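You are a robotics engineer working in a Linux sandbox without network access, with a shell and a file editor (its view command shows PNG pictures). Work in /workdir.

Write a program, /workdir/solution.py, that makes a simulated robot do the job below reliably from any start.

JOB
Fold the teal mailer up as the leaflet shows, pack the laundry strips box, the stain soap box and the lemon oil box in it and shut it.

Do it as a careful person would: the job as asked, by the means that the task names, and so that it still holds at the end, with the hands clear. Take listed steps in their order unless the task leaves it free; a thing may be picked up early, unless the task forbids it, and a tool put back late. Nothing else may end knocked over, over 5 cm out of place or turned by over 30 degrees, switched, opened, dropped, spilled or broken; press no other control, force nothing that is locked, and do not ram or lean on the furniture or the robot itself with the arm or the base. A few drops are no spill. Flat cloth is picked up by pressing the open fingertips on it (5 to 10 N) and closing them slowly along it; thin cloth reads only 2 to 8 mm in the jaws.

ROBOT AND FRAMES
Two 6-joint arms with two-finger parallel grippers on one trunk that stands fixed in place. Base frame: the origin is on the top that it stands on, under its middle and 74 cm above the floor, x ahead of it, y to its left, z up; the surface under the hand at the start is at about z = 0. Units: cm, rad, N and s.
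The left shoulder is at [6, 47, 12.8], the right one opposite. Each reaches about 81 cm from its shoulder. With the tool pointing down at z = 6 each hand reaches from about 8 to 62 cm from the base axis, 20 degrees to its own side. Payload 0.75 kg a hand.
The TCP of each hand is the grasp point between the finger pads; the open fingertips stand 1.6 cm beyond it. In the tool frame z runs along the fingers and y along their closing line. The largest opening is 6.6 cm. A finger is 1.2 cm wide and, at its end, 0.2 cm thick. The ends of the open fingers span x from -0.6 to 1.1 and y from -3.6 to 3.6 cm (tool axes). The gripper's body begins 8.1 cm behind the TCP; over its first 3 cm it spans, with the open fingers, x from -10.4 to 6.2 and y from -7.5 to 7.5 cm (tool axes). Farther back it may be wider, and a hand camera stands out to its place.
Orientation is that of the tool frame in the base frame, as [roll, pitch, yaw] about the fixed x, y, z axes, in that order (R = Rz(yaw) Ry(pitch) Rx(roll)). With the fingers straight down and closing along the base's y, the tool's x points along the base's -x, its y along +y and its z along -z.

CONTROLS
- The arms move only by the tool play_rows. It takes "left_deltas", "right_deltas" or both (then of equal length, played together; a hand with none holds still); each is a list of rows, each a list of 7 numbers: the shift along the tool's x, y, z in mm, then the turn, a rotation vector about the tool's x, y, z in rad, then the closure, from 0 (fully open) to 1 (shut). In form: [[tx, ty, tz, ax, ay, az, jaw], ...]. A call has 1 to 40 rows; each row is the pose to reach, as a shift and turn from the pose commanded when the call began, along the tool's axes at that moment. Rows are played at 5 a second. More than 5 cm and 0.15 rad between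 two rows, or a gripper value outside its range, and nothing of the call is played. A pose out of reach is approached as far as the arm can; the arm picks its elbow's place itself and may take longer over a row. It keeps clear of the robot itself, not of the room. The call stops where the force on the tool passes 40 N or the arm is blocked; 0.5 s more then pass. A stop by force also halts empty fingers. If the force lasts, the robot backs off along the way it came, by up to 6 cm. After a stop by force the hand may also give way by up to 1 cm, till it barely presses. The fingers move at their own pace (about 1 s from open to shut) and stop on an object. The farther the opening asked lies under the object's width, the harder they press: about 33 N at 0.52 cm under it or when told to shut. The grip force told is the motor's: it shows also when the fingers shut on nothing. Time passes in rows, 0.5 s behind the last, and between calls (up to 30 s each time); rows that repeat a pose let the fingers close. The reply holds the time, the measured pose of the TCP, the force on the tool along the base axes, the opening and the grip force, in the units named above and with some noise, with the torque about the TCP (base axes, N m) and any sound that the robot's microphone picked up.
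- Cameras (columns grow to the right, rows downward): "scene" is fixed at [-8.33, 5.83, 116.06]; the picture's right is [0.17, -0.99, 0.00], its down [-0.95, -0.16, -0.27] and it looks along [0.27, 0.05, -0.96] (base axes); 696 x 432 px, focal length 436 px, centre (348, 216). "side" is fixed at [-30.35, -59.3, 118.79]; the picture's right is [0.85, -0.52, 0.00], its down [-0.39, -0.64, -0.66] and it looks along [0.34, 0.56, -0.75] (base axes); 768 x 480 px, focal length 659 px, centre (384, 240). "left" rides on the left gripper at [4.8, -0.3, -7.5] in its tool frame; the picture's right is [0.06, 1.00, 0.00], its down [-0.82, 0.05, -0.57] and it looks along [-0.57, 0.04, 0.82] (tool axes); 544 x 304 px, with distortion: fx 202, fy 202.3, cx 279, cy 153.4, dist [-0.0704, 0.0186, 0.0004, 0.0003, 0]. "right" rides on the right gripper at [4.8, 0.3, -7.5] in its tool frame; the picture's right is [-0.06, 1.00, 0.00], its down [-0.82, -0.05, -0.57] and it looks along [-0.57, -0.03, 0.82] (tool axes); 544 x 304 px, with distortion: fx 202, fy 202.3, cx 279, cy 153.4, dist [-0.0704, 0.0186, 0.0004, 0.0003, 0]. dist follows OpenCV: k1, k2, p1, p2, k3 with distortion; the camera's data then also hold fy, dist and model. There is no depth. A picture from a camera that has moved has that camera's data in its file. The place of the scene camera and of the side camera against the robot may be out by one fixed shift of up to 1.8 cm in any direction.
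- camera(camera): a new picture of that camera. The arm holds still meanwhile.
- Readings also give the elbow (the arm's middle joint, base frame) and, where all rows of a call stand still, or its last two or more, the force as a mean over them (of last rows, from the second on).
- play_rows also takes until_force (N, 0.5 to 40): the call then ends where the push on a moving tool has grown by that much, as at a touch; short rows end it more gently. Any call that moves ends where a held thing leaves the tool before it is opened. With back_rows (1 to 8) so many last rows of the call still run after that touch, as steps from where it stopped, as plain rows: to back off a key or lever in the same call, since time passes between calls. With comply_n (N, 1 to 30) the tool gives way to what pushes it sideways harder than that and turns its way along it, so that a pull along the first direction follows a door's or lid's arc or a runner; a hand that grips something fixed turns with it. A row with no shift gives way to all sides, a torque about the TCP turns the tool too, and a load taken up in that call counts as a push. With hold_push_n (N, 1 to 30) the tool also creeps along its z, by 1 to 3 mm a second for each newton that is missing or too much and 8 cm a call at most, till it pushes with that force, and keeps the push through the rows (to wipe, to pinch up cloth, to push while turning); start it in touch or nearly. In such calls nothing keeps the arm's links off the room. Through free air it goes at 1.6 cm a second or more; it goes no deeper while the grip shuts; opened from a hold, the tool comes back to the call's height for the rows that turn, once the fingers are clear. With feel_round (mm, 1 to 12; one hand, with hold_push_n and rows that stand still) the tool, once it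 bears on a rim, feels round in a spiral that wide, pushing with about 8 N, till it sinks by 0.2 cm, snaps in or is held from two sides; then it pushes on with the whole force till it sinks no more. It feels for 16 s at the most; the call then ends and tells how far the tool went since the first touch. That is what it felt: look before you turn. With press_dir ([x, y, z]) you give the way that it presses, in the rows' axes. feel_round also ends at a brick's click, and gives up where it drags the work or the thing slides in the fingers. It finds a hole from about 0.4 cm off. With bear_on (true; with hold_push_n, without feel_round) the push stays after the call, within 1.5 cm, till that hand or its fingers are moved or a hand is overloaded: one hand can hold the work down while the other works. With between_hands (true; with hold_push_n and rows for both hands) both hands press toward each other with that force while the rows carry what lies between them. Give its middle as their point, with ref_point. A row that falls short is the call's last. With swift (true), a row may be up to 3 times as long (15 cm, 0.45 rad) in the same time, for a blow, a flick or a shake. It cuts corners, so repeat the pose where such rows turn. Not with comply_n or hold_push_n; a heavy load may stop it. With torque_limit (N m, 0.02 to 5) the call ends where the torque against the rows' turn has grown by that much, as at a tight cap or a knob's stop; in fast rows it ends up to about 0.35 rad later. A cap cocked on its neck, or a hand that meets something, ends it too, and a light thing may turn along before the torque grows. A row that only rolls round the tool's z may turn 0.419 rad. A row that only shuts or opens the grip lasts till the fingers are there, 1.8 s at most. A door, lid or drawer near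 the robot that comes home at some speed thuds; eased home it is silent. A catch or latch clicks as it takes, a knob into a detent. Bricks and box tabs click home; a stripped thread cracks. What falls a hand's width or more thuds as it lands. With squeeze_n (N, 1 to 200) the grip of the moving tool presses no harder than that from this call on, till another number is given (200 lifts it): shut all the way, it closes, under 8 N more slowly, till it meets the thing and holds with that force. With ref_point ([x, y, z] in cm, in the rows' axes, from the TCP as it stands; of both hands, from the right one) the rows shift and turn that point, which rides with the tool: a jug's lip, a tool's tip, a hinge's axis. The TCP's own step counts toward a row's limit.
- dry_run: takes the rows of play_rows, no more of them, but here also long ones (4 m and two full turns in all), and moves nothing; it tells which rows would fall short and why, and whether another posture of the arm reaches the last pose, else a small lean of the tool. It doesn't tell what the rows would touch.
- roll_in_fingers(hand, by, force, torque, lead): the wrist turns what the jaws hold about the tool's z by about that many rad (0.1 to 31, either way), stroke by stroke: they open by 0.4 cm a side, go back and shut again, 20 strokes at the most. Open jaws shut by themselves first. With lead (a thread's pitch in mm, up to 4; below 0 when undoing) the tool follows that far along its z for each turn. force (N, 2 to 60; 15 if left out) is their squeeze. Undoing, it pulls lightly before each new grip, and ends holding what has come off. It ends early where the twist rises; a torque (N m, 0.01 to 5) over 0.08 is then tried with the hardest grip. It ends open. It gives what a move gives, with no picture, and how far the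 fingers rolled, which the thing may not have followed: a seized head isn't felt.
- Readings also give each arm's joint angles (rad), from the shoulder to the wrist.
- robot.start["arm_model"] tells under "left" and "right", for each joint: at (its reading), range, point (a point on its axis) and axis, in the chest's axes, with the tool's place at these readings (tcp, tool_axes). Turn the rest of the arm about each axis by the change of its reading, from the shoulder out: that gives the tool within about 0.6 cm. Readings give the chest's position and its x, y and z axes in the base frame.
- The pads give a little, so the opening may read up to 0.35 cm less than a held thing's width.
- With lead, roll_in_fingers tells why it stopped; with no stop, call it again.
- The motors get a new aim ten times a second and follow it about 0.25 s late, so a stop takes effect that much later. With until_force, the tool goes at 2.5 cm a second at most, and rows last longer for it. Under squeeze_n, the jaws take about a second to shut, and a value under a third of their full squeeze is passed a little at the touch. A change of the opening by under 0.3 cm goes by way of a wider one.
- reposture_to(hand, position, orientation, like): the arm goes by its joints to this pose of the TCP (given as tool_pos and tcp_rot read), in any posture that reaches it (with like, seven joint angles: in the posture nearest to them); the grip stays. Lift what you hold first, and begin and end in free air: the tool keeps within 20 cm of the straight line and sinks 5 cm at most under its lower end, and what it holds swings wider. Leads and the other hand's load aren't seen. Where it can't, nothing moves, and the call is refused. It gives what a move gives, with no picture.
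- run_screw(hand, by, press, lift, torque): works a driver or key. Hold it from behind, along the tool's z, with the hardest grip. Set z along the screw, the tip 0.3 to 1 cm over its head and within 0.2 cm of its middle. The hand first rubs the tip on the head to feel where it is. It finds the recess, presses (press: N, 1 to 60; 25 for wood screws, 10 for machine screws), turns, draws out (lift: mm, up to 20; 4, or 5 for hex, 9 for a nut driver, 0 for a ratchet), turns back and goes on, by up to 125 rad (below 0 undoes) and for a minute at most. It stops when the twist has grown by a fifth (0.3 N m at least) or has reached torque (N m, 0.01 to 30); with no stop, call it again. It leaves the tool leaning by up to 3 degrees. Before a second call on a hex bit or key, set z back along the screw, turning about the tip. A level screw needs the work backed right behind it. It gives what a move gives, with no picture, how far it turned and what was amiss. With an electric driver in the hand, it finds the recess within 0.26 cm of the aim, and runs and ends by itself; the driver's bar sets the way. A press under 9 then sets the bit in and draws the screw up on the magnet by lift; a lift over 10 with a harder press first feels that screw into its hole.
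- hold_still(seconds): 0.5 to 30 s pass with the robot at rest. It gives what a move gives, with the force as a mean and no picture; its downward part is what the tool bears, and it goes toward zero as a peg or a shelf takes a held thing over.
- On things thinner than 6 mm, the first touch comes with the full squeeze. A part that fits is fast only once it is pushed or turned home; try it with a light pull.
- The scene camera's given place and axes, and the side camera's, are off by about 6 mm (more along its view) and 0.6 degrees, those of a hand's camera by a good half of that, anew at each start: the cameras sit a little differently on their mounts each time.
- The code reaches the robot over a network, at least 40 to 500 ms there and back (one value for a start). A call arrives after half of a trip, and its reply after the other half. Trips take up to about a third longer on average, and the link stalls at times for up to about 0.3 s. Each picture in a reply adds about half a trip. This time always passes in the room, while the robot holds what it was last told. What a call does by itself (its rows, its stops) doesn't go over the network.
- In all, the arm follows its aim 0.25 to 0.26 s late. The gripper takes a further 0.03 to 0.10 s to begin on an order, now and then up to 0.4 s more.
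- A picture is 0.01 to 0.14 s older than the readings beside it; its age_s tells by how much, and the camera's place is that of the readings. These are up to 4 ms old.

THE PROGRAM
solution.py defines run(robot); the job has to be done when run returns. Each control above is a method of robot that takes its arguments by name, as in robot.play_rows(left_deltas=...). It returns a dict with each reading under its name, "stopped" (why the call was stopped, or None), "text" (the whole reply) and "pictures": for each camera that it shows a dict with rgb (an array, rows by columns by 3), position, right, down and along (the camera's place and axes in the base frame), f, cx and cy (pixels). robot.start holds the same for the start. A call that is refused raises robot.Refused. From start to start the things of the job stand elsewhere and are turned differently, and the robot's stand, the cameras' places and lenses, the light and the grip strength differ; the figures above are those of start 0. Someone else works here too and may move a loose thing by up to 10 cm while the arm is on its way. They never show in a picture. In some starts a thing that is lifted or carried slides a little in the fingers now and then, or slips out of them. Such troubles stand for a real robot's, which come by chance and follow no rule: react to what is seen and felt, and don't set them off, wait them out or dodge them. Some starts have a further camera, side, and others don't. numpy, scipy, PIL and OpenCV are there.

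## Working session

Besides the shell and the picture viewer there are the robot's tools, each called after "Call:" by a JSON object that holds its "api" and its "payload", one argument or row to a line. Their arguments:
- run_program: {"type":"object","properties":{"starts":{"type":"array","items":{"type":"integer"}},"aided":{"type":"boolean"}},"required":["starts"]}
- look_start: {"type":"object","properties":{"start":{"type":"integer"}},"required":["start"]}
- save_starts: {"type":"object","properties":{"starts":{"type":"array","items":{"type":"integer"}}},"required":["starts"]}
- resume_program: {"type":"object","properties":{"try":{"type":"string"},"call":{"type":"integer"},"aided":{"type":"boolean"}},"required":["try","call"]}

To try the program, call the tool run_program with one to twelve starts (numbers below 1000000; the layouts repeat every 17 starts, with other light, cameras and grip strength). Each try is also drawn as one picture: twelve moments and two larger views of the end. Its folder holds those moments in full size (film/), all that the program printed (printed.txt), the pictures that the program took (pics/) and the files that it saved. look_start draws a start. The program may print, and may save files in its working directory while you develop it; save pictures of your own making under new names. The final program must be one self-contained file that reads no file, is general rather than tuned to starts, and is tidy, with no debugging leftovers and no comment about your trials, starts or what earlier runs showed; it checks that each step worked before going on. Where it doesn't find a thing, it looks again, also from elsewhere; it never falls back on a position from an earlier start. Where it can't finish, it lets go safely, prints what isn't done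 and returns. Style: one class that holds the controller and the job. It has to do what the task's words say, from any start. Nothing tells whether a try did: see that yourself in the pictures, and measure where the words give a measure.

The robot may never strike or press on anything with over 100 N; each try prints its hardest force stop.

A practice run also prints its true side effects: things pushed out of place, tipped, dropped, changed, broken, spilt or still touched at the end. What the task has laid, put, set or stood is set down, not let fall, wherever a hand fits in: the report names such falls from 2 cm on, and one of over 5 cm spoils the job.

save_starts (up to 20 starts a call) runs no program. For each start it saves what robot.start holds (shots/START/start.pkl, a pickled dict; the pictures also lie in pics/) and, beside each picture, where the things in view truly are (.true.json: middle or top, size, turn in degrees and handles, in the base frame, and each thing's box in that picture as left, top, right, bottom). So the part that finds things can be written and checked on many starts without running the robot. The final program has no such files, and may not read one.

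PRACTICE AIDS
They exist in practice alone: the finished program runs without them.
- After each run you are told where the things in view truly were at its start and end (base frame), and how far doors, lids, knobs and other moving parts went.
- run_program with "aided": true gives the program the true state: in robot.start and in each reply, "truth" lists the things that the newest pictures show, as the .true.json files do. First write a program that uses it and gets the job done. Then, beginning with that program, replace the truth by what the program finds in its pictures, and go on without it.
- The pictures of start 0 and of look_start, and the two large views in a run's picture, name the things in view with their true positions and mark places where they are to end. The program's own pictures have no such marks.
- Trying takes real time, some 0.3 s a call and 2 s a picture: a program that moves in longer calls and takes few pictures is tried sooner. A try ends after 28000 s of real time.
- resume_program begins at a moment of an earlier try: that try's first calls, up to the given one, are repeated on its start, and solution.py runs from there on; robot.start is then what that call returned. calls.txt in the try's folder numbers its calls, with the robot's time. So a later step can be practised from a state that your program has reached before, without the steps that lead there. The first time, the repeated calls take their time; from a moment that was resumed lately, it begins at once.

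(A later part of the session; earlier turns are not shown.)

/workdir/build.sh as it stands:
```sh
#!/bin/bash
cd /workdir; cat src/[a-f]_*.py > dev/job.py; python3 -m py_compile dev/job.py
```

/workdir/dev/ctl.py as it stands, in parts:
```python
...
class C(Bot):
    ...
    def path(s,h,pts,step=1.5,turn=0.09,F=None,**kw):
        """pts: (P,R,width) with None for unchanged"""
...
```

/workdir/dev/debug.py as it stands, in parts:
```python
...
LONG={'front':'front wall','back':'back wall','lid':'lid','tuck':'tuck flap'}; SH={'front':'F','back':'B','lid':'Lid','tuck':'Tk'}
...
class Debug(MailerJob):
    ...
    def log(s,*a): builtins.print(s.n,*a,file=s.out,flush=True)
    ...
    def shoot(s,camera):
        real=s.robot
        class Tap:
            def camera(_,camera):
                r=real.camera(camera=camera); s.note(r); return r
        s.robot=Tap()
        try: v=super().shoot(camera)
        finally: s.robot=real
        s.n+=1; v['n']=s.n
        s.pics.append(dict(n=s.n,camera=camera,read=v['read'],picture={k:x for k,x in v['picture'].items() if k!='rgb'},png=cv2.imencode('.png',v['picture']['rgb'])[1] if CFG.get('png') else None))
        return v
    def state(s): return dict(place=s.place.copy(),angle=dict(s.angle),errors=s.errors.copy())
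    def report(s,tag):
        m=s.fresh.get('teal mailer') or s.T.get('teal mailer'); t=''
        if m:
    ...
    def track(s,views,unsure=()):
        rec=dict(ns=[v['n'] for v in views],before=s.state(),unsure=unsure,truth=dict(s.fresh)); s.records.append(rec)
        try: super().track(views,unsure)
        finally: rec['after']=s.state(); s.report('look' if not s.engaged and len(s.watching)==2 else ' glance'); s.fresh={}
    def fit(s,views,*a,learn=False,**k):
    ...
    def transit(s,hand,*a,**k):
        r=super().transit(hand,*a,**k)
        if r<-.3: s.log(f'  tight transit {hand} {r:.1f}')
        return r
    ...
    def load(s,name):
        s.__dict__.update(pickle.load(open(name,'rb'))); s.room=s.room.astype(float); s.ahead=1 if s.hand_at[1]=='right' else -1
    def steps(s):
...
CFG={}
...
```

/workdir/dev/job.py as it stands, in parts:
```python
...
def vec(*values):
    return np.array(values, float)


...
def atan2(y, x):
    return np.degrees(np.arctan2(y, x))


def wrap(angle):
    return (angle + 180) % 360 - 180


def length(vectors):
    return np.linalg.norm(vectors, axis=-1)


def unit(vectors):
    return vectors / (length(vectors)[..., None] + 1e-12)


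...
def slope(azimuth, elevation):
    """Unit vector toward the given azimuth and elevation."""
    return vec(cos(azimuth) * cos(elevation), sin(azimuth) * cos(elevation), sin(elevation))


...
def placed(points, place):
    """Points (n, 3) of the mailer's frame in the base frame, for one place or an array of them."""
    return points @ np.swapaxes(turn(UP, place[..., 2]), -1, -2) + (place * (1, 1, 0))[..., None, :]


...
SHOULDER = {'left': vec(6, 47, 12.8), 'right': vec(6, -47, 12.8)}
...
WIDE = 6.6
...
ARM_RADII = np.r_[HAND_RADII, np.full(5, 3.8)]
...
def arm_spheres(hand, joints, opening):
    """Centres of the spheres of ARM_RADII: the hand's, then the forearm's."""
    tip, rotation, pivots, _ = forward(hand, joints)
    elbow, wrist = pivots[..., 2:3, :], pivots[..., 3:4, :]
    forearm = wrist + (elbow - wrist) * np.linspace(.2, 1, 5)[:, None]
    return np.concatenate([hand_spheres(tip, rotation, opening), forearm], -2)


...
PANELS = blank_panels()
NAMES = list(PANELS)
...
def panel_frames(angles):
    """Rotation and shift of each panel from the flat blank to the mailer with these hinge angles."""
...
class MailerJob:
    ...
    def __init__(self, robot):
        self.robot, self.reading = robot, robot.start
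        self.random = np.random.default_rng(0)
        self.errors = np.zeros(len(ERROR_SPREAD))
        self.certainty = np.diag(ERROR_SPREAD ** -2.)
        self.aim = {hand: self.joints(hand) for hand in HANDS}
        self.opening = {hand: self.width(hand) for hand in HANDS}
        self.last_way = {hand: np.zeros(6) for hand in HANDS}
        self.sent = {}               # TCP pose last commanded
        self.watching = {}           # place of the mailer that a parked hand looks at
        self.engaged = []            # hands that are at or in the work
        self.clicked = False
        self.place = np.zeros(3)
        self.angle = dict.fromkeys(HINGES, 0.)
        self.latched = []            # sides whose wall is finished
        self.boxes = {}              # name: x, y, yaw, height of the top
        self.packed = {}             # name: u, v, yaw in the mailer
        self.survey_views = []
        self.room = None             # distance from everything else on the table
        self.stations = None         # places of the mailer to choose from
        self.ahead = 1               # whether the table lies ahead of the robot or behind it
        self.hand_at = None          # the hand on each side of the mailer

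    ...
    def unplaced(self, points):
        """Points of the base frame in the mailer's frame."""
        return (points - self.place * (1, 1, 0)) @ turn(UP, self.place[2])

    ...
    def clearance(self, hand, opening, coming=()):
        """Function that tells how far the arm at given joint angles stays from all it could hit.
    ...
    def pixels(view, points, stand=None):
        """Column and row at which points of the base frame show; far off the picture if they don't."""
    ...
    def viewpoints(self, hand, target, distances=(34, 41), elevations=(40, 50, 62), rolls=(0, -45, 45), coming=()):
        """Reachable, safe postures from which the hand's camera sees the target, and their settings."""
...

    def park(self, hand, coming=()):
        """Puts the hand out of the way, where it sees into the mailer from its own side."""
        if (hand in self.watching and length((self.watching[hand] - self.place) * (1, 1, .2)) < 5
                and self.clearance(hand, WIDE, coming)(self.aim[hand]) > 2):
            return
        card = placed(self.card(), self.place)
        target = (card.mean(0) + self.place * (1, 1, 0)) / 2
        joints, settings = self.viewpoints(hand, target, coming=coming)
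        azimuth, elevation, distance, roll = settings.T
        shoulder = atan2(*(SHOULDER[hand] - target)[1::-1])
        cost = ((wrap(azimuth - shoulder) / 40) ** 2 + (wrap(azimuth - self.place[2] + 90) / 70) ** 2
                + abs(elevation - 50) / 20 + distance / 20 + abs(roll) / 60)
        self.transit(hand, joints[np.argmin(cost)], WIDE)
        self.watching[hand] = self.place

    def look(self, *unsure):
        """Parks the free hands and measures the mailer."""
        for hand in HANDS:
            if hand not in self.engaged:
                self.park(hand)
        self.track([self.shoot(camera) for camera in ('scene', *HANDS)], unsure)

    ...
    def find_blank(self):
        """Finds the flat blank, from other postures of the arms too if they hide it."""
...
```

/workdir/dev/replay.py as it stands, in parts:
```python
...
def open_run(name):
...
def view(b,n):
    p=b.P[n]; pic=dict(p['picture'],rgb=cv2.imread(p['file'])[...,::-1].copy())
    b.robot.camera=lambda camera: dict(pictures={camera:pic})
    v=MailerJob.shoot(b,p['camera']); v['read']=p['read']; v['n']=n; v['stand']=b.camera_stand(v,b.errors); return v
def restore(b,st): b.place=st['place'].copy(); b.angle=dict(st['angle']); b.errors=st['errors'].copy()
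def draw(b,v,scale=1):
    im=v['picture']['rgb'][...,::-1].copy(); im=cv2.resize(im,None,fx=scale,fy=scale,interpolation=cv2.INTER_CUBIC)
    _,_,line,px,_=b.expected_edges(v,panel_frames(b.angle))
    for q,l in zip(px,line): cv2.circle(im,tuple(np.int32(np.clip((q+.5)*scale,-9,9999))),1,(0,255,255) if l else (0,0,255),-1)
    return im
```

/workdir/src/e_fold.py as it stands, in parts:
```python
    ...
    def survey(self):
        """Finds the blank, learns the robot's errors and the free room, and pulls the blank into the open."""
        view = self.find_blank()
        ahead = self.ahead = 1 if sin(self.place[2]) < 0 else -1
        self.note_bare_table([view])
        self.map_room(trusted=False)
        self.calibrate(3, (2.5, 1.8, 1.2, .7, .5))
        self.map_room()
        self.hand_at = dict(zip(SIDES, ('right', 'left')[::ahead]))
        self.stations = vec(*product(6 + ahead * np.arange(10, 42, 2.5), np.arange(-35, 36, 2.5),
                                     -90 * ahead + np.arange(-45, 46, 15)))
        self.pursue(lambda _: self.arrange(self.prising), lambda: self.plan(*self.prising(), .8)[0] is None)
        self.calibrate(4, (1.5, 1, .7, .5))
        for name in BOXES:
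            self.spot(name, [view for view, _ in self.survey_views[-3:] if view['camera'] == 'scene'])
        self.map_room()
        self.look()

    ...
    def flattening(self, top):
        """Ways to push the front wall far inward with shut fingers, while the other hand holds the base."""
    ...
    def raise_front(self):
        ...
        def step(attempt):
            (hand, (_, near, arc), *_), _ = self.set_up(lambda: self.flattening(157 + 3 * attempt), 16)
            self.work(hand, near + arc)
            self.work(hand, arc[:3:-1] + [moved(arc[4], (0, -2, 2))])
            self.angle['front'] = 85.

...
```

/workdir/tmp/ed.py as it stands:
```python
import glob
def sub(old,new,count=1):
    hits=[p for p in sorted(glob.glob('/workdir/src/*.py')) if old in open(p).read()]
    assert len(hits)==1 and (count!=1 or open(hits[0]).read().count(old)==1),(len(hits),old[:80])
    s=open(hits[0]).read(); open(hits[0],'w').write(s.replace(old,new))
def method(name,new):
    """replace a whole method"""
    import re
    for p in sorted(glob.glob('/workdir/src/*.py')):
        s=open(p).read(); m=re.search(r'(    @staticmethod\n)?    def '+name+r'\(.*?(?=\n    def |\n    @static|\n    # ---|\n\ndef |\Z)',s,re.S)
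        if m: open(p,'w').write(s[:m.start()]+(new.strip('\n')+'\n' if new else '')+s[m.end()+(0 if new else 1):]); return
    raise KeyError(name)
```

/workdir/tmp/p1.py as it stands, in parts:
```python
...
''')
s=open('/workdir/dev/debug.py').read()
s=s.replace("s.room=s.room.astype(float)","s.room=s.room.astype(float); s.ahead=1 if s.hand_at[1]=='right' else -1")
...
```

View /workdir/runs/056_start2/film.png

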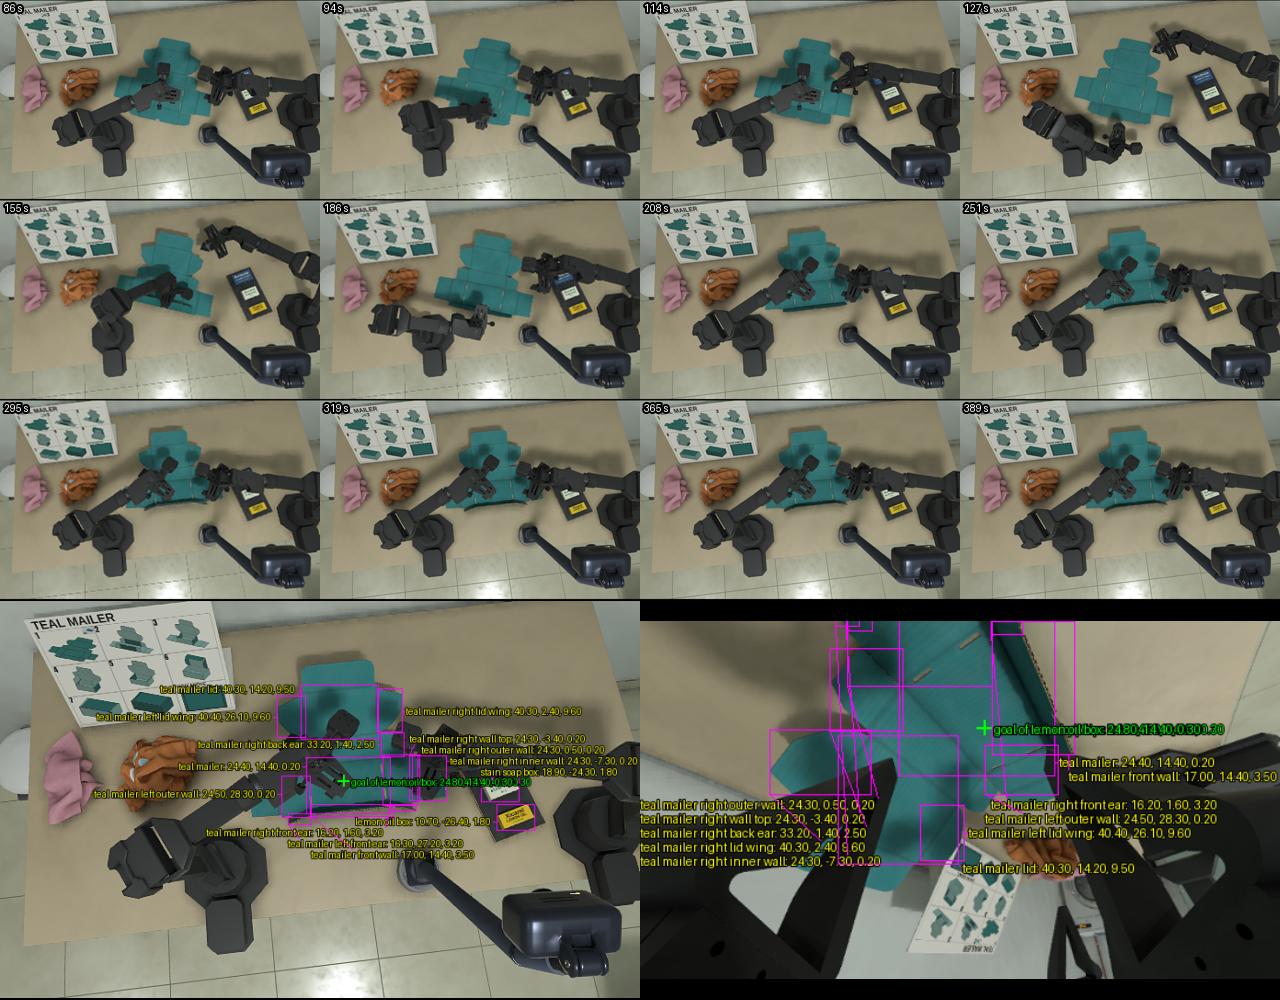

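```bash
cd /workdir; cat dev/replay.py; cat tmp/calls.py; python3 tmp/calls.py 056_start2 lr 160 200; grep -n "def flatten" -A28 dev/ops.py
```

```text
import sys; sys.path.insert(0,'/workdir/dev')
from debug import *
import glob
class Rob:
    class Refused(Exception): pass
def open_run(name):
    d=glob.glob(f'/workdir/runs/{name}*')[0]; R=pickle.load(open(d+'/records.pkl','rb')); recs,pics=R[:2]
    files=[f for f in sorted(glob.glob(d+'/pics/*.png'),key=lambda f:int(os.path.basename(f).split('_')[0])) if not os.path.basename(f).startswith('000')]
    files=files[len(files)-len(pics):]
    for p,f in zip(pics,files): assert f.endswith(p['camera']+'.png'),(f,p['camera']); p['file']=f
    r=Rob(); r.start=pickle.load(open('/workdir/shots/0/start.pkl','rb')); b=Debug(r,'/dev/null'); b.out=sys.stdout
    b.P={p['n']:p for p in pics}; b.recs=recs; b.dir=d; b.calls=R[2] if len(R)>2 else None
    cps=sorted(glob.glob(d+'/cp*.pkl'))
    if cps: b.load(cps[-1])
    return b
def view(b,n):
    p=b.P[n]; pic=dict(p['picture'],rgb=cv2.imread(p['file'])[...,::-1].copy())
    b.robot.camera=lambda camera: dict(pictures={camera:pic})
    v=MailerJob.shoot(b,p['camera']); v['read']=p['read']; v['n']=n; v['stand']=b.camera_stand(v,b.errors); return v
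def restore(b,st): b.place=st['place'].copy(); b.angle=dict(st['angle']); b.errors=st['errors'].copy()
def draw(b,v,scale=1):
    im=v['picture']['rgb'][...,::-1].copy(); im=cv2.resize(im,None,fx=scale,fy=scale,interpolation=cv2.INTER_CUBIC)
    _,_,line,px,_=b.expected_edges(v,panel_frames(b.angle))
    for q,l in zip(px,line): cv2.circle(im,tuple(np.int32(np.clip((q+.5)*scale,-9,9999))),1,(0,255,255) if l else (0,0,255),-1)
    return im
import sys; sys.path.insert(0,'/workdir/dev')
from debug import *
import glob
d=glob.glob(f'/workdir/runs/{sys.argv[1]}*')[0]; C=pickle.load(open(d+'/records.pkl','rb'))[2]; a,z=int(sys.argv[3]),int(sys.argv[4])
for c in C:
    if a<=c['n']<=z:
        for h in HANDS:
            if h[0] not in sys.argv[2]: continue
            r=c['reading']; q=np.degrees(np.delete(r[h+'_joint angles'],2))*JOINT_SIGN[h]+c['errors'][ERRORS_OF[h]][:6]; P,R=forward(h,q)[:2]; A,Ra=forward(h,c['aim'][h])[:2]; M=turn(UP,c['place'][2])
            print(c['n'],c['control'][:4],h[0],np.round((P-c['place']*(1,1,0))@M,2),'e',np.round((P-A)@M,2),'r',np.round(Rotation.from_matrix(R@Ra.T).as_rotvec(degrees=True)@M,1),'F',np.round(vec(*r[h+'_force'])@M),'w',r[h+'_grip_width'],'g',r[h+'_gripper_force'],np.round(q) if len(sys.argv)>5 else '',(r.get('stopped') or '')[:40])
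161 play l [  0.06 -13.3    9.93] e [ 0.01 -0.04 -0.16] r [ 0.2  0.2 -0.3] F [-0.  1.  1.] w 0.0 g 26.0  
161 play r [6.85 2.53 1.25] e [-0.15  0.03 -0.05] r [0.1 0.2 0. ] F [ 4. -2.  1.] w 0.0 g 23.5  
162 play l [  0.06 -13.3    9.93] e [ 0.01 -0.04 -0.16] r [ 0.2  0.2 -0.3] F [-1. -0.  1.] w 0.0 g 25.2  
162 play r [6.86 2.48 0.37] e [-0.14 -0.02  0.22] r [0.3 0.6 0.3] F [-0.  0.  4.] w 0.0 g 23.5  
163 play l [  0.06 -13.3    9.93] e [ 0.01 -0.04 -0.16] r [ 0.2  0.2 -0.3] F [-1. -1.  1.] w 0.0 g 26.3  
163 play r [6.92 2.47 0.26] e [-0.08 -0.03 -0.04] r [0.1 0.3 0.1] F [-1.  0.  7.] w 0.0 g 23.8  
164 play l [  0.06 -13.3    9.93] e [ 0.01 -0.04 -0.16] r [ 0.2  0.2 -0.3] F [-1.  0.  1.] w 0.0 g 25.7  
164 play r [6.97 2.44 0.27] e [-0.03 -0.06  0.01] r [-0.1  0.2  0.2] F [-2.  1. 14.] w 0.0 g 23.2  
165 play l [ 0.55 -2.8   3.04] e [ 0.55 -0.7   0.74] r [-0.2 -1.  -0.7] F [-13. -10.  21.] w 0.0 g 25.8  
165 play r [7.06 2.6  0.35] e [0.06 0.1  0.09] r [-0.   0.3  0.4] F [ 1.  0. 19.] w 0.0 g 23.4  
166 play l [ -0.11 -10.82   6.3 ] e [-0.11 -0.   -0.01] r [ 0.2  0.3 -0.1] F [ 1. -0. -3.] w 0.0 g 26.0  
166 play r [7.06 2.6  0.35] e [0.06 0.1  0.09] r [-0.   0.3  0.4] F [ 1.  1. 17.] w 0.0 g 23.4  
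167 repo l [ -0.09 -10.84   6.32] e [ 0.02 -0.02  0.02] r [-0.1  0.   0.1] F [-0.  0. -2.] w 0.0 g 25.7  
167 repo r [7.06 2.6  0.35] e [0.06 0.1  0.09] r [-0.   0.3  0.4] F [ 1.  0. 16.] w 0.0 g 23.5  
168 play l [ -2.93 -15.8   12.37] e [-0.1   0.06 -0.01] r [0.1 0.2 0.2] F [-1.  0. -2.] w 0.0 g 25.5  
168 play r [7.06 2.6  0.35] e [0.06 0.1  0.09] r [-0.   0.3  0.4] F [-0.  0. 17.] w 0.0 g 23.1  
169 repo l [ -2.91 -15.83  12.42] e [-0.08  0.04  0.03] r [0.  0.2 0.3] F [-1. -0. -3.] w 0.0 g 25.2  
169 repo r [7.06 2.6  0.35] e [0. 0. 0.] r [0. 0. 0.] F [-2.  1.  2.] w 0.0 g 23.9  
170 play l [ -2.9  -15.88  12.44] e [-0.07 -0.02  0.06] r [0.  0.1 0.2] F [-1. -0. -1.] w 0.0 g 25.4  
170 play r [11.11  2.56  7.75] e [ 0.03 -0.07 -0.  ] r [0.1 0.3 0.1] F [-5.  2. -1.] w 0.0 g 23.5  
171 repo l [-0.78 -5.95 19.03] e [ 0.01 -0.07  0.07] r [ 0.3 -0.2  0. ] F [ 1. -0. -3.] w 0.0 g 25.6  
171 repo r [11.18  2.52  7.67] e [ 0.1  -0.11 -0.09] r [0.  0.2 0.1] F [-5.  2. -0.] w 0.0 g 23.9  
172 repo l [-7.02 -4.36 23.78] e [0.04 0.06 0.04] r [ 0.2 -0.  -0.1] F [ 0.  0. -2.] w 0.0 g 26.1  
172 repo r [11.18  2.52  7.72] e [ 0.09 -0.11 -0.03] r [0.1 0.2 0.1] F [-4.  2. -1.] w 0.0 g 23.4  
173 play l [-7.05 -4.5  23.94] e [ 0.01 -0.07  0.2 ] r [-0.1 -0.3  0.1] F [ 2.  1. -0.] w 6.62 g 0.0  
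173 play r [11.23  2.49  7.65] e [ 0.14 -0.13 -0.11] r [0.  0.1 0.1] F [-5.  3. -0.] w 0.0 g 23.5  
174 repo l [-7.04 -4.43 24.  ] e [ 0.02 -0.01  0.27] r [-0.  -0.4  0.3] F [2. 2. 1.] w 6.62 g 0.0  
174 repo r [12.26 -4.53 21.28] e [-0.03  0.07  0.09] r [0.2 0.  0. ] F [-0. -0. -3.] w 0.0 g 23.5  
175 play l [-7.04 -4.43 24.  ] e [ 0.02 -0.01  0.27] r [-0.  -0.4  0.3] F [ 2.  1. -1.] w 6.62 g 0.1  
175 play r [12.28 -4.54 21.48] e [-0.01  0.06  0.28] r [0.3 0.1 0. ] F [-0.  0. -2.] w 6.6 g 0.1  
179 repo l [-7.22 -4.57 24.13] e [0.02 0.03 0.39] r [ 0.1 -0.6  0.1] F [ 1. -0. -1.] w 6.62 g 0.1  
179 repo r [11.97  2.52  9.9 ] e [-0.03  0.02 -0.06] r [ 0.   0.2 -0.1] F [-1. -0.  3.] w 6.6 g 0.1  
180 play l [-7.22 -4.57 24.13] e [0.02 0.03 0.39] r [ 0.1 -0.6  0.1] F [-1. -0. -1.] w 6.62 g 0.0  
180 play r [12.01  2.47  9.72] e [ 0.01 -0.03 -0.24] r [-0.2  0.  -0.2] F [ 0. -0.  1.] w 0.01 g 26.4  
181 repo l [  0.01 -12.39  10.82] e [ 0.01  0.04 -0.07] r [-0.2  0.1  0.2] F [-0.  0.  2.] w 6.62 g 0.0  
181 repo r [12.05  2.57  9.72] e [ 0.05  0.07 -0.24] r [-0.2  0.  -0.4] F [ 0. -0.  1.] w 0.01 g 25.6  
182 play l [ -0.01 -12.41  10.73] e [-0.01  0.02 -0.15] r [ 0.1  0.2 -0.3] F [-1. -0.  0.] w 0.0 g 24.7  
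182 play r [12.06  2.56  9.66] e [ 0.06  0.06 -0.3 ] r [-0.3 -0.1 -0.3] F [ 0. -1.  0.] w 0.01 g 25.6  
186 play l [ -0.04 -12.41  10.73] e [-0.01  0.02 -0.15] r [ 0.1  0.2 -0.3] F [-1.  0.  1.] w 0.0 g 24.8  
186 play r [6.88 2.44 1.2 ] e [-0.12 -0.06 -0.1 ] r [0.1 0.2 0.4] F [ 5. -1.  1.] w 0.01 g 26.1  
187 play l [ -0.02 -12.42  10.72] e [ 0.    0.01 -0.16] r [ 0.1  0.2 -0.3] F [-1. -0.  2.] w 0.0 g 25.6  
187 play r [6.77 2.41 0.48] e [-0.23 -0.09  0.33] r [0.1 0.7 0.2] F [1. 1. 8.] w 0.01 g 25.9  
188 play l [ -0.02 -12.42  10.72] e [ 0.    0.01 -0.16] r [ 0.1  0.2 -0.3] F [-1.  0.  1.] w 0.0 g 25.3  
188 play r [6.75 2.4  0.47] e [-0.25 -0.1   0.17] r [ 0.1  0.7 -0.1] F [-4.  3.  9.] w 0.01 g 26.0  
189 play l [ -0.08 -12.4   10.67] e [-0.06  0.03 -0.21] r [ 0.1  0.3 -0.3] F [-0.  1.  0.] w 0.0 g 25.5  
189 play r [7.03 2.41 0.43] e [ 0.03 -0.09 -0.04] r [-0.1 -0.  -0. ] F [-6.  2.  8.] w 0.01 g 26.2  
190 play l [ 0.51 -2.47  2.84] e [ 0.51 -0.47  0.76] r [ 0.2 -1.  -0.5] F [-11.  -8.  22.] w 0.0 g 25.5  
190 play r [7.3  2.46 0.47] e [ 0.3  -0.04  0.01] r [-0.2 -0.4 -0.1] F [-2.  2. 10.] w 0.01 g 25.7  
191 play l [ 0.02 -9.97  6.61] e [ 0.02 -0.01 -0.09] r [ 0.   0.3 -0.1] F [ 1.  1. -3.] w 0.0 g 25.1  
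191 play r [7.3  2.46 0.47] e [ 0.3  -0.04  0.01] r [-0.2 -0.4 -0.1] F [-1.  1. 10.] w 0.01 g 26.2  
192 repo l [ 0.06 -9.99  6.7 ] e [ 0.03 -0.02  0.09] r [-0.1 -0.1  0.1] F [-3.  1. -2.] w 0.0 g 25.8  
192 repo r [7.3  2.46 0.47] e [ 0.3  -0.04  0.01] r [-0.2 -0.4 -0.1] F [-1.  1.  9.] w 0.01 g 25.5  
193 play l [ -2.72 -14.98  12.6 ] e [-0.03  0.01 -0.11] r [-0.2  0.3 -0. ] F [ 1.  0. -3.] w 0.0 g 25.2  
193 play r [7.3  2.46 0.47] e [ 0.3  -0.04  0.01] r [-0.2 -0.4 -0.1] F [-1.  2.  9.] w 0.01 g 25.3  
194 repo l [ -2.74 -14.98  12.65] e [-0.05  0.01 -0.06] r [-0.2  0.4  0.2] F [ 0.  0. -3.] w 0.0 g 25.3  
194 repo r [7.33 2.43 0.46] e [ 0.03 -0.03 -0.02] r [-0.1 -0.1 -0.1] F [-5.  2. -1.] w 0.01 g 26.0  
195 play l [ -2.68 -15.01  12.75] e [ 0.01 -0.02  0.04] r [-0.3  0.2  0.2] F [ 1.  0. -2.] w 0.0 g 24.9  
195 play r [11.13  2.42  7.79] e [-0.12 -0.06 -0.14] r [ 0.2 -0.   0.2] F [-5.  2. -1.] w 0.01 g 25.6  
196 repo l [ 4.81 -7.28 22.96] e [ 0.08 -0.04 -0.01] r [ 0.1  0.2 -0.2] F [-3. -1. -2.] w 0.0 g 25.1  
196 repo r [11.3   2.46  7.72] e [ 0.05 -0.02 -0.21] r [ 0.1 -0.2  0.1] F [-4.  2. -1.] w 0.01 g 25.8  
197 repo l [-7.03 -4.45 23.74] e [ 0.05 -0.01 -0.02] r [-0.2 -0.1  0. ] F [3. 2. 2.] w 0.0 g 25.2  
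197 repo r [11.35  2.43  7.64] e [ 0.1  -0.05 -0.29] r [ 0.  -0.3  0.1] F [-5.  2. -1.] w 0.01 g 25.7  
198 play l [-7.32 -4.47 23.62] e [-0.25 -0.03 -0.14] r [-0.   0.6  0.1] F [1. 2. 0.] w 6.59 g 0.1  
198 play r [11.35  2.43  7.7 ] e [ 0.1  -0.05 -0.23] r [ 0.1 -0.3  0.1] F [-4.  2. -2.] w 0.01 g 25.7  
199 repo l [-7.32 -4.47 23.62] e [-0.25 -0.03 -0.14] r [-0.   0.6  0.1] F [ 1.  1. -0.] w 6.59 g 0.0  
199 repo r [12.27 -4.66 21.27] e [-0.01 -0.    0.05] r [ 0.1 -0.1  0.2] F [-0. -0. -2.] w 0.01 g 26.0  
200 play l [-7.32 -4.47 23.62] e [-0.25 -0.03 -0.14] r [-0.   0.6  0.1] F [1. 0. 0.] w 6.59 g 0.0  
200 play r [12.28 -4.58 21.56] e [0.   0.08 0.34] r [0.4 0.2 0.1] F [-2.  1. -1.] w 6.58 g 0.1  
102:def flatten(b,h='left',tops=(130,145,158,168,177),r=4.8,u=0,slant=20):
103-    pl=Plane(b,h,(u,-6.4),(0,1),slant=slant); H=A(0,.15); a=b.ang['F']-22
104-    prs=lambda a:pl.pose(H+dirv(a)*r+nout(a)*0.3,np.clip(a-30,48,85),0)
105-    seq=lambda a,c:[prs(x) for x in np.linspace(a,c,int(abs(a-c)/5)+2)[1:]]
106-    hold(b,1,7,2.5,swept(b,h,seq(a,177)[::3]),f=17)
107-    P,R,_=prs(a); pre=[(P-pl.e*3+UP*6,R,0),(P-pl.e*2,R,0),(P,R,0)]; b.begin(h,pre+seq(a,177),0); b.path(h,pre[1:])
108-    for c in tops: b.path(h,seq(a,c)); a=c; b.ts(h); b.look(str(c),('side',h))
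109-    b.path(h,seq(a,70)); b.by(h,-pl.e*2+UP*7); b.park(h); leave(b,'right'); b.look('end',('side','scene'))
110-def holdF(b,h,u,a,slant=20,f=8,r=4.3):
111-    pl=Plane(b,h,(u,-6.4),(0,1),slant=slant); H=A(0,.15); a0=b.ang['F']; at=lambda a:pl.pose(H+dirv(a)*r,a)[:2]
112-    P,R=at(a0); b.begin(h,[(P-R[:,2]*8,R),(P,R),at(a)],3.5); b.to(h,P); b.jaws(h,0); b.to(h,*at(a),F=R[:,2]*0+A(0,0,-f)); b.ts(h,'holdF')
113-    def free(a1=92):
114-        P,R=at(a1); b.to(h,P,R); b.jaws(h,3.5); b.to(h,P-R[:,2]*8); b.park(h)
115-    return free
116-def holdear(b,s,a=91,f=6,lean=35):
117-    h=HAND[s]; e=rad(b.ang['eRB' if s>0 else 'eLB'])
118-    def at(a):
119-        w=A(0,np.cos(rad(a)),np.sin(rad(a))); n=A(0,-np.sin(rad(a)),np.cos(rad(a)))
120-        return b.W(*(A(s*10.1,6.4,.15)+4.2*w+3.4*n)),b.M@framex(-(w*np.cos(rad(lean))+n*np.sin(rad(lean))),-n)
121-    P,R=at(b.ang['B']); seq=[at(x) for x in np.linspace(b.ang['B'],a,8)]
122-    b.begin(h,[(P-R[:,2]*8,R)]+seq,3.5); b.to(h,P); b.jaws(h,0); b.path(h,seq,F=A(0,0,-f)); b.ts(h,'holdear')
123-    return Held(b,h,s,f)
124-def roll(b,s,r=4.0,v=-0.5,slant=25,cams=('side',)):
125-    h=HAND[s]; k='R' if s>0 else 'L'; pl=Plane(b,h,(s*10.33,v),(-s,0),slant,(0,-1,0)); T0=b.ang.get(k+'t',0)+b.ang[k+'i']; o0=b.ang.get(k+'o',0); pts=[]
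126-    for o in np.linspace(o0,88,19):
127-        T=T0+(70-T0)*(o-o0)/(88-o0); th=o+T; E=np.interp(th,[45,100],[46,68]); d=np.interp(th,[45,85],[1.5,6.7-r])
128-        Q=chain(o,T,6.7,0.2*T)-d*dirv(max(th,E+24))+nout(th)*0.35; w=np.interp(th,[70,125],[0,6.6])
129-        pts.append(pl.pose(Q,E,w,-1))
130-    P,R,_=pts[0]; pre=[(P-pl.e*2+UP*5,R,0),(P-pl.e*2,R,0)]; p2=[]
```

```bash
cd /workdir; cat > tmp/v.py <<'EOF'
import sys; sys.path.insert(0,'/workdir/dev')
from replay import *
b=open_run(sys.argv[1]); rows=[]
for n in map(int,sys.argv[2:]):
    rec=[r for r in b.recs if r['ns'][-1]==n][0]; restore(b,rec['after']); ims=[]
    for k in rec['ns'][-3:]:
        v=view(b,k)
        if v['camera']=='scene':
            im=draw(b,v,2); c=np.int32(b.pixels(v,placed(vec(0,5,0)[None],b.place))[0]*2); x=int(np.clip(c[0]-220,0,im.shape[1]-440)); y=int(np.clip(c[1]-190,0,im.shape[0]-380)); im=im[y:y+380,x:x+440]
        else: im=draw(b,v,1.25)
        ims.append(im)
    rows.append(np.hstack(ims))
cv2.imwrite('/workdir/tmp/a.png',np.vstack(rows))
EOF
python3 tmp/v.py 056_start2 178 203
```

```text
(no output)
```

View /workdir/tmp/a.png

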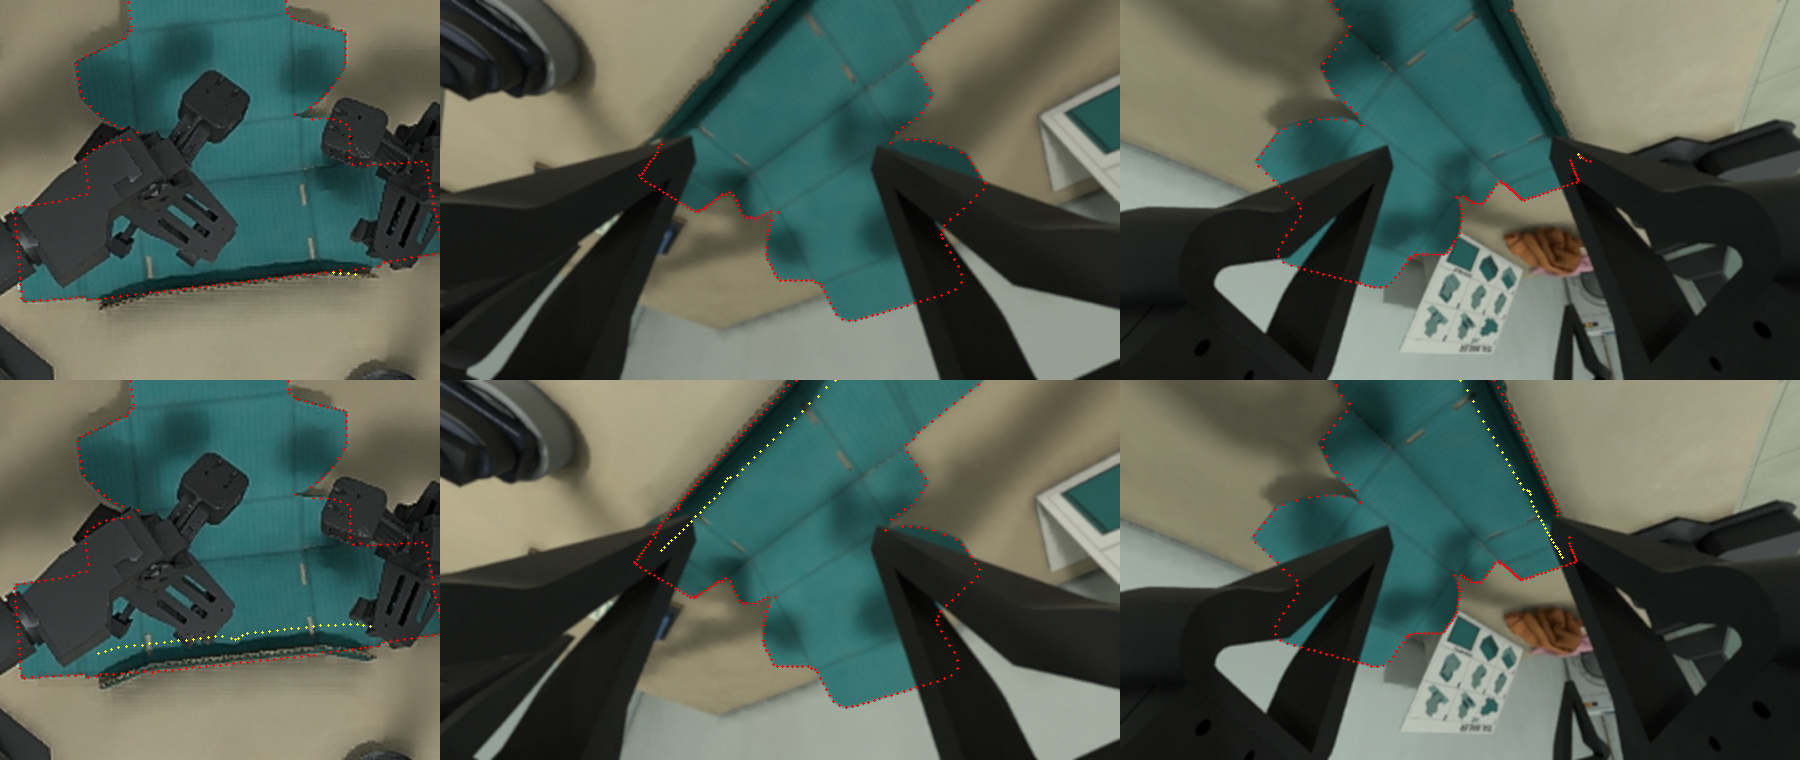

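```bash
cd /workdir; cat > tmp/p.py <<'EOF'
import sys; sys.path.insert(0,'/workdir/tmp')
from ed import *
method('park','''
    def park(self, hand, coming=()):
        """Puts the hand where it hides little of the mailer and sees the inside of the wall that matters."""
        if (hand in self.watching and length((self.watching[hand] - self.place) * (1, 1, .2)) < 5
                and self.clearance(hand, WIDE, coming)(self.aim[hand]) > 2):
            return
        card = placed(self.card(), self.place)
        target = (card.mean(0) + self.place * (1, 1, 0)) / 2
        joints, settings = self.viewpoints(hand, target, coming=coming)
        azimuth, elevation, distance, roll = settings.T
        wall = 'back' if self.latched else 'front'
        eyes = self.unplaced(target + slope(azimuth, elevation).T * distance[:, None])
        facing = unit(eyes - PANELS[wall][1]) @ panel_frames(self.angle)[0][NAMES.index(wall), :, 2]
        scene, spheres = vec(*self.robot.start['pictures']['scene']['position']), arm_spheres(hand, joints, WIDE)
        shadows = scene + (spheres - scene) * scene[2] / (scene[2] - spheres[..., 2:])
        hiding = (cKDTree(card[:, :2]).query(shadows[..., :2])[0] < ARM_RADII).mean(-1)
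        cost = ((wrap(azimuth - atan2(*(SHOULDER[hand] - target)[1::-1])) / 50) ** 2 + 2 * hiding
                + 10 * np.maximum(.42 - facing, 0) + abs(elevation - 50) / 20 + distance / 20 + abs(roll) / 60)
        self.transit(hand, joints[np.argmin(cost)], WIDE)
        self.watching[hand] = self.place
''')
sub("self.flattening(157 + 3 * attempt), 16)","self.flattening(174 + 3 * attempt), 16)")
EOF
python3 tmp/p.py; ./build.sh
python3 - <<'EOF'
s=open('/workdir/dev/debug.py').read()
s=s.replace("""finally: rec['after']=s.state(); s.report('look' if not s.engaged and len(s.watching)==2 else ' glance'); s.fresh={}""",
"""finally:
            rec['after']=s.state(); s.report('look' if not s.engaged and len(s.watching)==2 else ' glance')
            if CFG.get('cheat'):
                for k,l in LONG.items():
                    tr=s.fresh.get('teal mailer '+l)
                    if tr and abs(tr['now']-s.angle[k])>CFG['cheat']: s.log('  CHEAT',SH[k],f"{s.angle[k]:.0f}->{tr['now']:.0f}"); s.angle[k]=tr['now']
            s.fresh={}""")
open('/workdir/dev/debug.py','w').write(s)
EOF
echo '{"load":"/workdir/runs/056_start2/cp03.pkl","first":3,"last":12,"cheat":8}' > dev/cfg.json; sed -n 128,136p runs/056_start2/calls.txt; head -3 runs/056_start2/calls.txt
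```

```text
128 174.2 s reposture_to
129 175.9 s play_rows
130 176.0 s camera
131 176.1 s camera
132 176.2 s camera
133 180.7 s reposture_to
134 183.9 s reposture_to
135 186.5 s reposture_to
136 187.8 s play_rows
1 0.3 s camera
2 2.5 s camera
3 3.8 s reposture_to
```

Call:
{"api": "resume_program", "payload": {
  "try": "056_start2",
  "call": 132,
  "aided": true
}}

```text
start 2: the program ran to its end; ended at 177 s after 3 calls; force stops 0; side effects: none; picture: runs/057_start2/film.png
truly, at the start (base frame, cm): teal mailer middle [10.8, 20.3, 0.2], turned -111.0 degrees; laundry strips box middle [27.7, -22.1, 1.7], turned -76.0 degrees; teal mailer inside top [11.2, 20.2, 0.3], turned -111.0 degrees; stain soap box middle [18.9, -24.3, 1.8], turned -76.0 degrees; lemon oil box middle [10.7, -26.4, 1.8], turned -76.0 degrees; teal mailer tuck flap middle [38.0, 9.8, 0.2], turned to -0.0 degrees (shut 90.0, open 0.0); teal mailer lid middle [29.2, 13.2, 0.2], turned to -0.0 degrees (shut 90.0, open 0.0); teal mailer right lid wing middle [25.0, 2.1, 0.2], turned to 0.0 degrees (shut 90.0, open 0.0); teal mailer left lid wing middle [33.6, 24.2, 0.2], turned to 0.0 degrees (shut 90.0, open 0.0); teal mailer back wall middle [20.1, 16.7, 0.2], turned to -0.0 degrees (shut 90.0, open 0.0); small black board middle [19.2, -24.3, 0.5], turned -76.0 degrees; teal mailer right back ear middle [15.3, 4.8, 0.2], turned to 0.0 degrees (shut 90.0, open 0.0); teal mailer left back ear middle [24.6, 28.8, 0.2], turned to 0.0 degrees (shut 90.0, open 0.0); teal mailer right outer wall middle [5.8, 7.4, 0.2], turned to 0.0 degrees (shut 90.0, open 0.0); teal mailer left outer wall middle [15.9, 33.3, 0.2], turned to 0.0 degrees (shut 90.0, open 0.0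); teal mailer right wall top middle [4.4, 3.8, 0.2], turned to 0.0 degrees (shut 90.0, open 0.0)
truly, at the end (base frame, cm): teal mailer middle [22.9, 19.7, 0.2], turned -109.0 degrees; laundry strips box middle [27.7, -22.1, 1.7], turned -76.0 degrees; teal mailer inside top [23.3, 19.6, 0.3], turned -109.0 degrees; stain soap box middle [18.9, -24.3, 1.8], turned -76.0 degrees; lemon oil box middle [10.7, -26.4, 1.8], turned -76.0 degrees; teal mailer right lid wing middle [34.0, 3.3, 9.7], turned to 0.1 degrees (shut 90.0, open 0.0); teal mailer right front ear middle [11.1, 10.1, 3.2], turned to 0.0 degrees (shut 90.0, open 0.0); teal mailer right back ear middle [27.1, 4.7, 2.6], turned to 0.0 degrees (shut 90.0, open 0.0); teal mailer right outer wall middle [18.4, 6.6, 0.2], turned to 0.2 degrees (shut 90.0, open 0.0); teal mailer right wall top middle [17.1, 2.9, 0.2], turned to -0.1 degrees (shut 90.0, open 0.0); teal mailer front wall middle [15.3, 22.3, 3.3], turned to 61.5 degrees (shut 90.0, open 0.0); teal mailer right inner wall middle [15.9, -0.7, 0.2], turned to -0.0 degrees (shut 90.0, open 0.0); teal mailer lid middle [37.8, 14.6, 9.6], turned to 1.3 degrees (shut 90.0, open 0.0); teal mailer back wall middle [31.3, 16.8, 2.7], turned to 44.7 degrees (shut 90.0, open 0.0); teal mailer left front ear middle [19.5, 34.5, 3.2], turned to 0.0 degrees (shut 90.0, open 0.0); teal mailer tuck flap middle [44.0, 12.5, 16.4], turned to 0.1 degrees (shut 90.0, open 0.0)
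truly, parts that move: teal mailer tuck flap turns from 90 (shut) to 0 (open) degrees: -0 at the start, -0 to 0.1 on the way, 0.1 at the end; teal mailer lid turns from 90 (shut) to 0 (open) degrees: -0 at the start, -0 to 4.3 on the way, 1.3 at the end; teal mailer right lid wing turns from 90 (shut) to 0 (open) degrees: 0 at the start, 0 to 0.1 on the way, 0.1 at the end; teal mailer left lid wing turns from 90 (shut) to 0 (open) degrees: 0 at the start, 0 to 0 on the way, 0 at the end; teal mailer back wall turns from 90 (shut) to 0 (open) degrees: -0 at the start, -0 to 64.1 on the way, 44.7 at the end; teal mailer right back ear turns from 90 (shut) to 0 (open) degrees: 0 at the start, 0 to 0 on the way, 0 at the end; teal mailer left back ear turns from 90 (shut) to 0 (open) degrees: 0 at the start, 0 to 0 on the way, 0 at the end; teal mailer right outer wall turns from 90 (shut) to 0 (open) degrees: 0 at the start, 0 to 0.4 on the way, 0.2 at the end
```

```bash
cd /workdir; cat runs/057*/log.txt
```

```text
135 look 22.4,20.0,-109 off 0.5,-0.3,-0 
135 == 3 raise the front wall  cpu 1
135   plan [ 26.  15. -90.] c1.0 left#4/8 m3.0 r1.1 right#59/120 m1.1 r1.1
135 self.pursue(step, lambda: self.angle['front'] > 79, self.between('front', 40, 105),
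    ~~~~~~~~~~~^^^^^^^^^^^^^^^^^^^^^^^^^^^^^^^^^^^^^^^^^^^^^^^^^^^^^^^^^^^^^^^^^^^^^^^^
                *(self.between(('front ear', side), -55, 15) for side in SIDES), tries=4)
                ^^^^^^^^^^^^^^^^^^^^^^^^^^^^^^^^^^^^^^^^^^^^^^^^^^^^^^^^^^^^^^^^^^^^^^^^^
  File "/workdir/dev/job.py", line 1201, in pursue
    step(attempt)
    ~~~~^^^^^^^^^
  File "/workdir/dev/job.py", line 1309, in step
    (hand, (_, near, arc), *_), _ = self.set_up(lambda: self.flattening(174 + 3 * attempt), 16)
                                    ~~~~~~~~~~~^^^^^^^^^^^^^^^^^^^^^^^^^^^^^^^^^^^^^^^^^^^^^^^^
  File "/workdir/dev/job.py", line 1035, in set_up
    work, *holds = ways = self.arrange(make)
                          ~~~~~~~~~~~~^^^^^^
  File "/workdir/dev/job.py", line 1030, in arrange
    self.slide(station)
    ~~~~~~~~~~^^^^^^^^^
  File "/workdir/dev/debug.py", line 77, in slide
    a=s.place; super().slide(goal); s.log('   slid',a,'->',s.place)
               ~~~~~~~~~~~~~^^^^^^
  File "/workdir/dev/job.py", line 1179, in slide
    self.park(OTHER[way.hand], arm_spheres(way.hand, joints, WIDE))
    ~~~~~~~~~^^^^^^^^^^^^^^^^^^^^^^^^^^^^^^^^^^^^^^^^^^^^^^^^^^^^^^
  File "/workdir/dev/job.py", line 803, in park
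    scene, spheres = vec(*self.robot.start['pictures']['scene']['position']), arm_spheres(hand, joints, WIDE)
                          ~~~~~~~~~~~~~~~~~~~~~~~~~~~~^^^^^^^^^
KeyError: 'scene'

135 cpu 3
```

```bash
cd /workdir; cat > tmp/p.py <<'EOF'
import sys; sys.path.insert(0,'/workdir/tmp')
from ed import *
sub("""        scene, spheres = vec(*self.robot.start['pictures']['scene']['position']), arm_spheres(hand, joints, WIDE)
        shadows = scene + (spheres - scene) * scene[2] / (scene[2] - spheres[..., 2:])
""","""        rays = arm_spheres(hand, joints, WIDE) - self.scene_eye
        shadows = self.scene_eye - rays * self.scene_eye[2] / rays[..., 2:]
""")
sub("""        self.survey_views = []
""","""        self.survey_views = []
        self.scene_eye = None
""")
sub("""        view = self.find_blank()
""","""        view = self.find_blank()
        self.scene_eye = view['stand'][0]
""")
EOF
python3 tmp/p.py; ./build.sh; sed -i "s/s.ahead=1 if s.hand_at\[1\]=='right' else -1/s.ahead=1 if s.hand_at[1]=='right' else -1; s.scene_eye=vec(-8,6,116) if s.scene_eye is None else s.scene_eye/" dev/debug.py; grep -n "def load" -A2 dev/debug.py; cat dev/cfg.json
```

```text
94:    def load(s,name):
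95-        s.__dict__.update(pickle.load(open(name,'rb'))); s.room=s.room.astype(float); s.ahead=1 if s.hand_at[1]=='right' else -1; s.scene_eye=vec(-8,6,116) if s.scene_eye is None else s.scene_eye
96-    def steps(s):
{"load":"/workdir/runs/056_start2/cp03.pkl","first":3,"last":12,"cheat":8}
```

Call:
{"api": "resume_program", "payload": {
  "try": "056_start2",
  "call": 132,
  "aided": true
}}

```text
start 2: the program ran to its end; ended at 675 s after 335 calls; force stops 3, the hardest at 48 N; side effects: none; picture: runs/058_start2/film.png
truly, at the start (base frame, cm): teal mailer middle [10.8, 20.3, 0.2], turned -111.0 degrees; laundry strips box middle [27.7, -22.1, 1.7], turned -76.0 degrees; teal mailer inside top [11.2, 20.2, 0.3], turned -111.0 degrees; stain soap box middle [18.9, -24.3, 1.8], turned -76.0 degrees; lemon oil box middle [10.7, -26.4, 1.8], turned -76.0 degrees; teal mailer tuck flap middle [38.0, 9.8, 0.2], turned to -0.0 degrees (shut 90.0, open 0.0); teal mailer lid middle [29.2, 13.2, 0.2], turned to -0.0 degrees (shut 90.0, open 0.0); teal mailer right lid wing middle [25.0, 2.1, 0.2], turned to 0.0 degrees (shut 90.0, open 0.0); teal mailer left lid wing middle [33.6, 24.2, 0.2], turned to 0.0 degrees (shut 90.0, open 0.0); teal mailer back wall middle [20.1, 16.7, 0.2], turned to -0.0 degrees (shut 90.0, open 0.0); small black board middle [19.2, -24.3, 0.5], turned -76.0 degrees; teal mailer right back ear middle [15.3, 4.8, 0.2], turned to 0.0 degrees (shut 90.0, open 0.0); teal mailer left back ear middle [24.6, 28.8, 0.2], turned to 0.0 degrees (shut 90.0, open 0.0); teal mailer right outer wall middle [5.8, 7.4, 0.2], turned to 0.0 degrees (shut 90.0, open 0.0); teal mailer left outer wall middle [15.9, 33.3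, 0.2], turned to 0.0 degrees (shut 90.0, open 0.0); teal mailer right wall top middle [4.4, 3.8, 0.2], turned to 0.0 degrees (shut 90.0, open 0.0)
truly, at the end (base frame, cm): teal mailer middle [43.2, 1.2, 0.2], turned -66.0 degrees; laundry strips box middle [29.6, -29.6, 1.7], turned -95.0 degrees; teal mailer inside top [43.6, 1.4, 0.3], turned -66.0 degrees; stain soap box middle [20.5, -28.9, 1.8], turned -95.0 degrees; lemon oil box middle [12.1, -28.1, 1.8], turned -95.0 degrees; teal mailer right inner wall middle [48.1, -9.6, 7.9], turned to 65.8 degrees (shut 90.0, open 0.0); teal mailer right wall top middle [49.4, -12.4, 6.0], turned to 35.9 degrees (shut 90.0, open 0.0); teal mailer left lid wing middle [51.9, 18.2, 10.5], turned to -0.0 degrees (shut 90.0, open 0.0); teal mailer right front ear middle [44.1, -9.7, 3.8], turned to 84.0 degrees (shut 90.0, open 0.0); teal mailer right outer wall middle [48.4, -10.3, 2.9], turned to 50.2 degrees (shut 90.0, open 0.0); teal mailer right back ear middle [53.5, -5.9, 4.6], turned to 76.8 degrees (shut 90.0, open 0.0); teal mailer right lid wing middle [61.7, -3.5, 10.5], turned to 0.1 degrees (shut 90.0, open 0.0); teal mailer tuck flap middle [62.1, 9.8, 17.8], turned to 0.1 degrees (shut 90.0, open 0.0); teal mailer front wall middle [37.2, -1.5, 3.7], turned to 86.3 degrees (shut 90.0, open 0.0); teal mailer left back ear middle [44.7, 13.5, 4.6], turned to 77.9 degrees (shut 90.0, open 0.0); teal mailer lid middle [56.8, 7.3, 10.5], turned to 1.1 degrees (shut 90.0, open 0.0)
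truly, parts that move: teal mailer tuck flap turns from 90 (shut) to 0 (open) degrees: -0 at the start, -0 to 0.1 on the way, 0.1 at the end; teal mailer lid turns from 90 (shut) to 0 (open) degrees: -0 at the start, -0 to 1.3 on the way, 1.1 at the end; teal mailer right lid wing turns from 90 (shut) to 0 (open) degrees: 0 at the start, 0 to 0.2 on the way, 0.1 at the end; teal mailer left lid wing turns from 90 (shut) to 0 (open) degrees: 0 at the start, 0 to 0 on the way, -0 at the end; teal mailer back wall turns from 90 (shut) to 0 (open) degrees: -0 at the start, -0 to 88.4 on the way, 50.1 at the end; teal mailer right back ear turns from 90 (shut) to 0 (open) degrees: 0 at the start, 0 to 147.8 on the way, 76.8 at the end; teal mailer left back ear turns from 90 (shut) to 0 (open) degrees: 0 at the start, -0.1 to 150.8 on the way, 77.9 at the end; teal mailer right outer wall turns from 90 (shut) to 0 (open) degrees: 0 at the start, 0 to 90.5 on the way, 50.2 at the end
```

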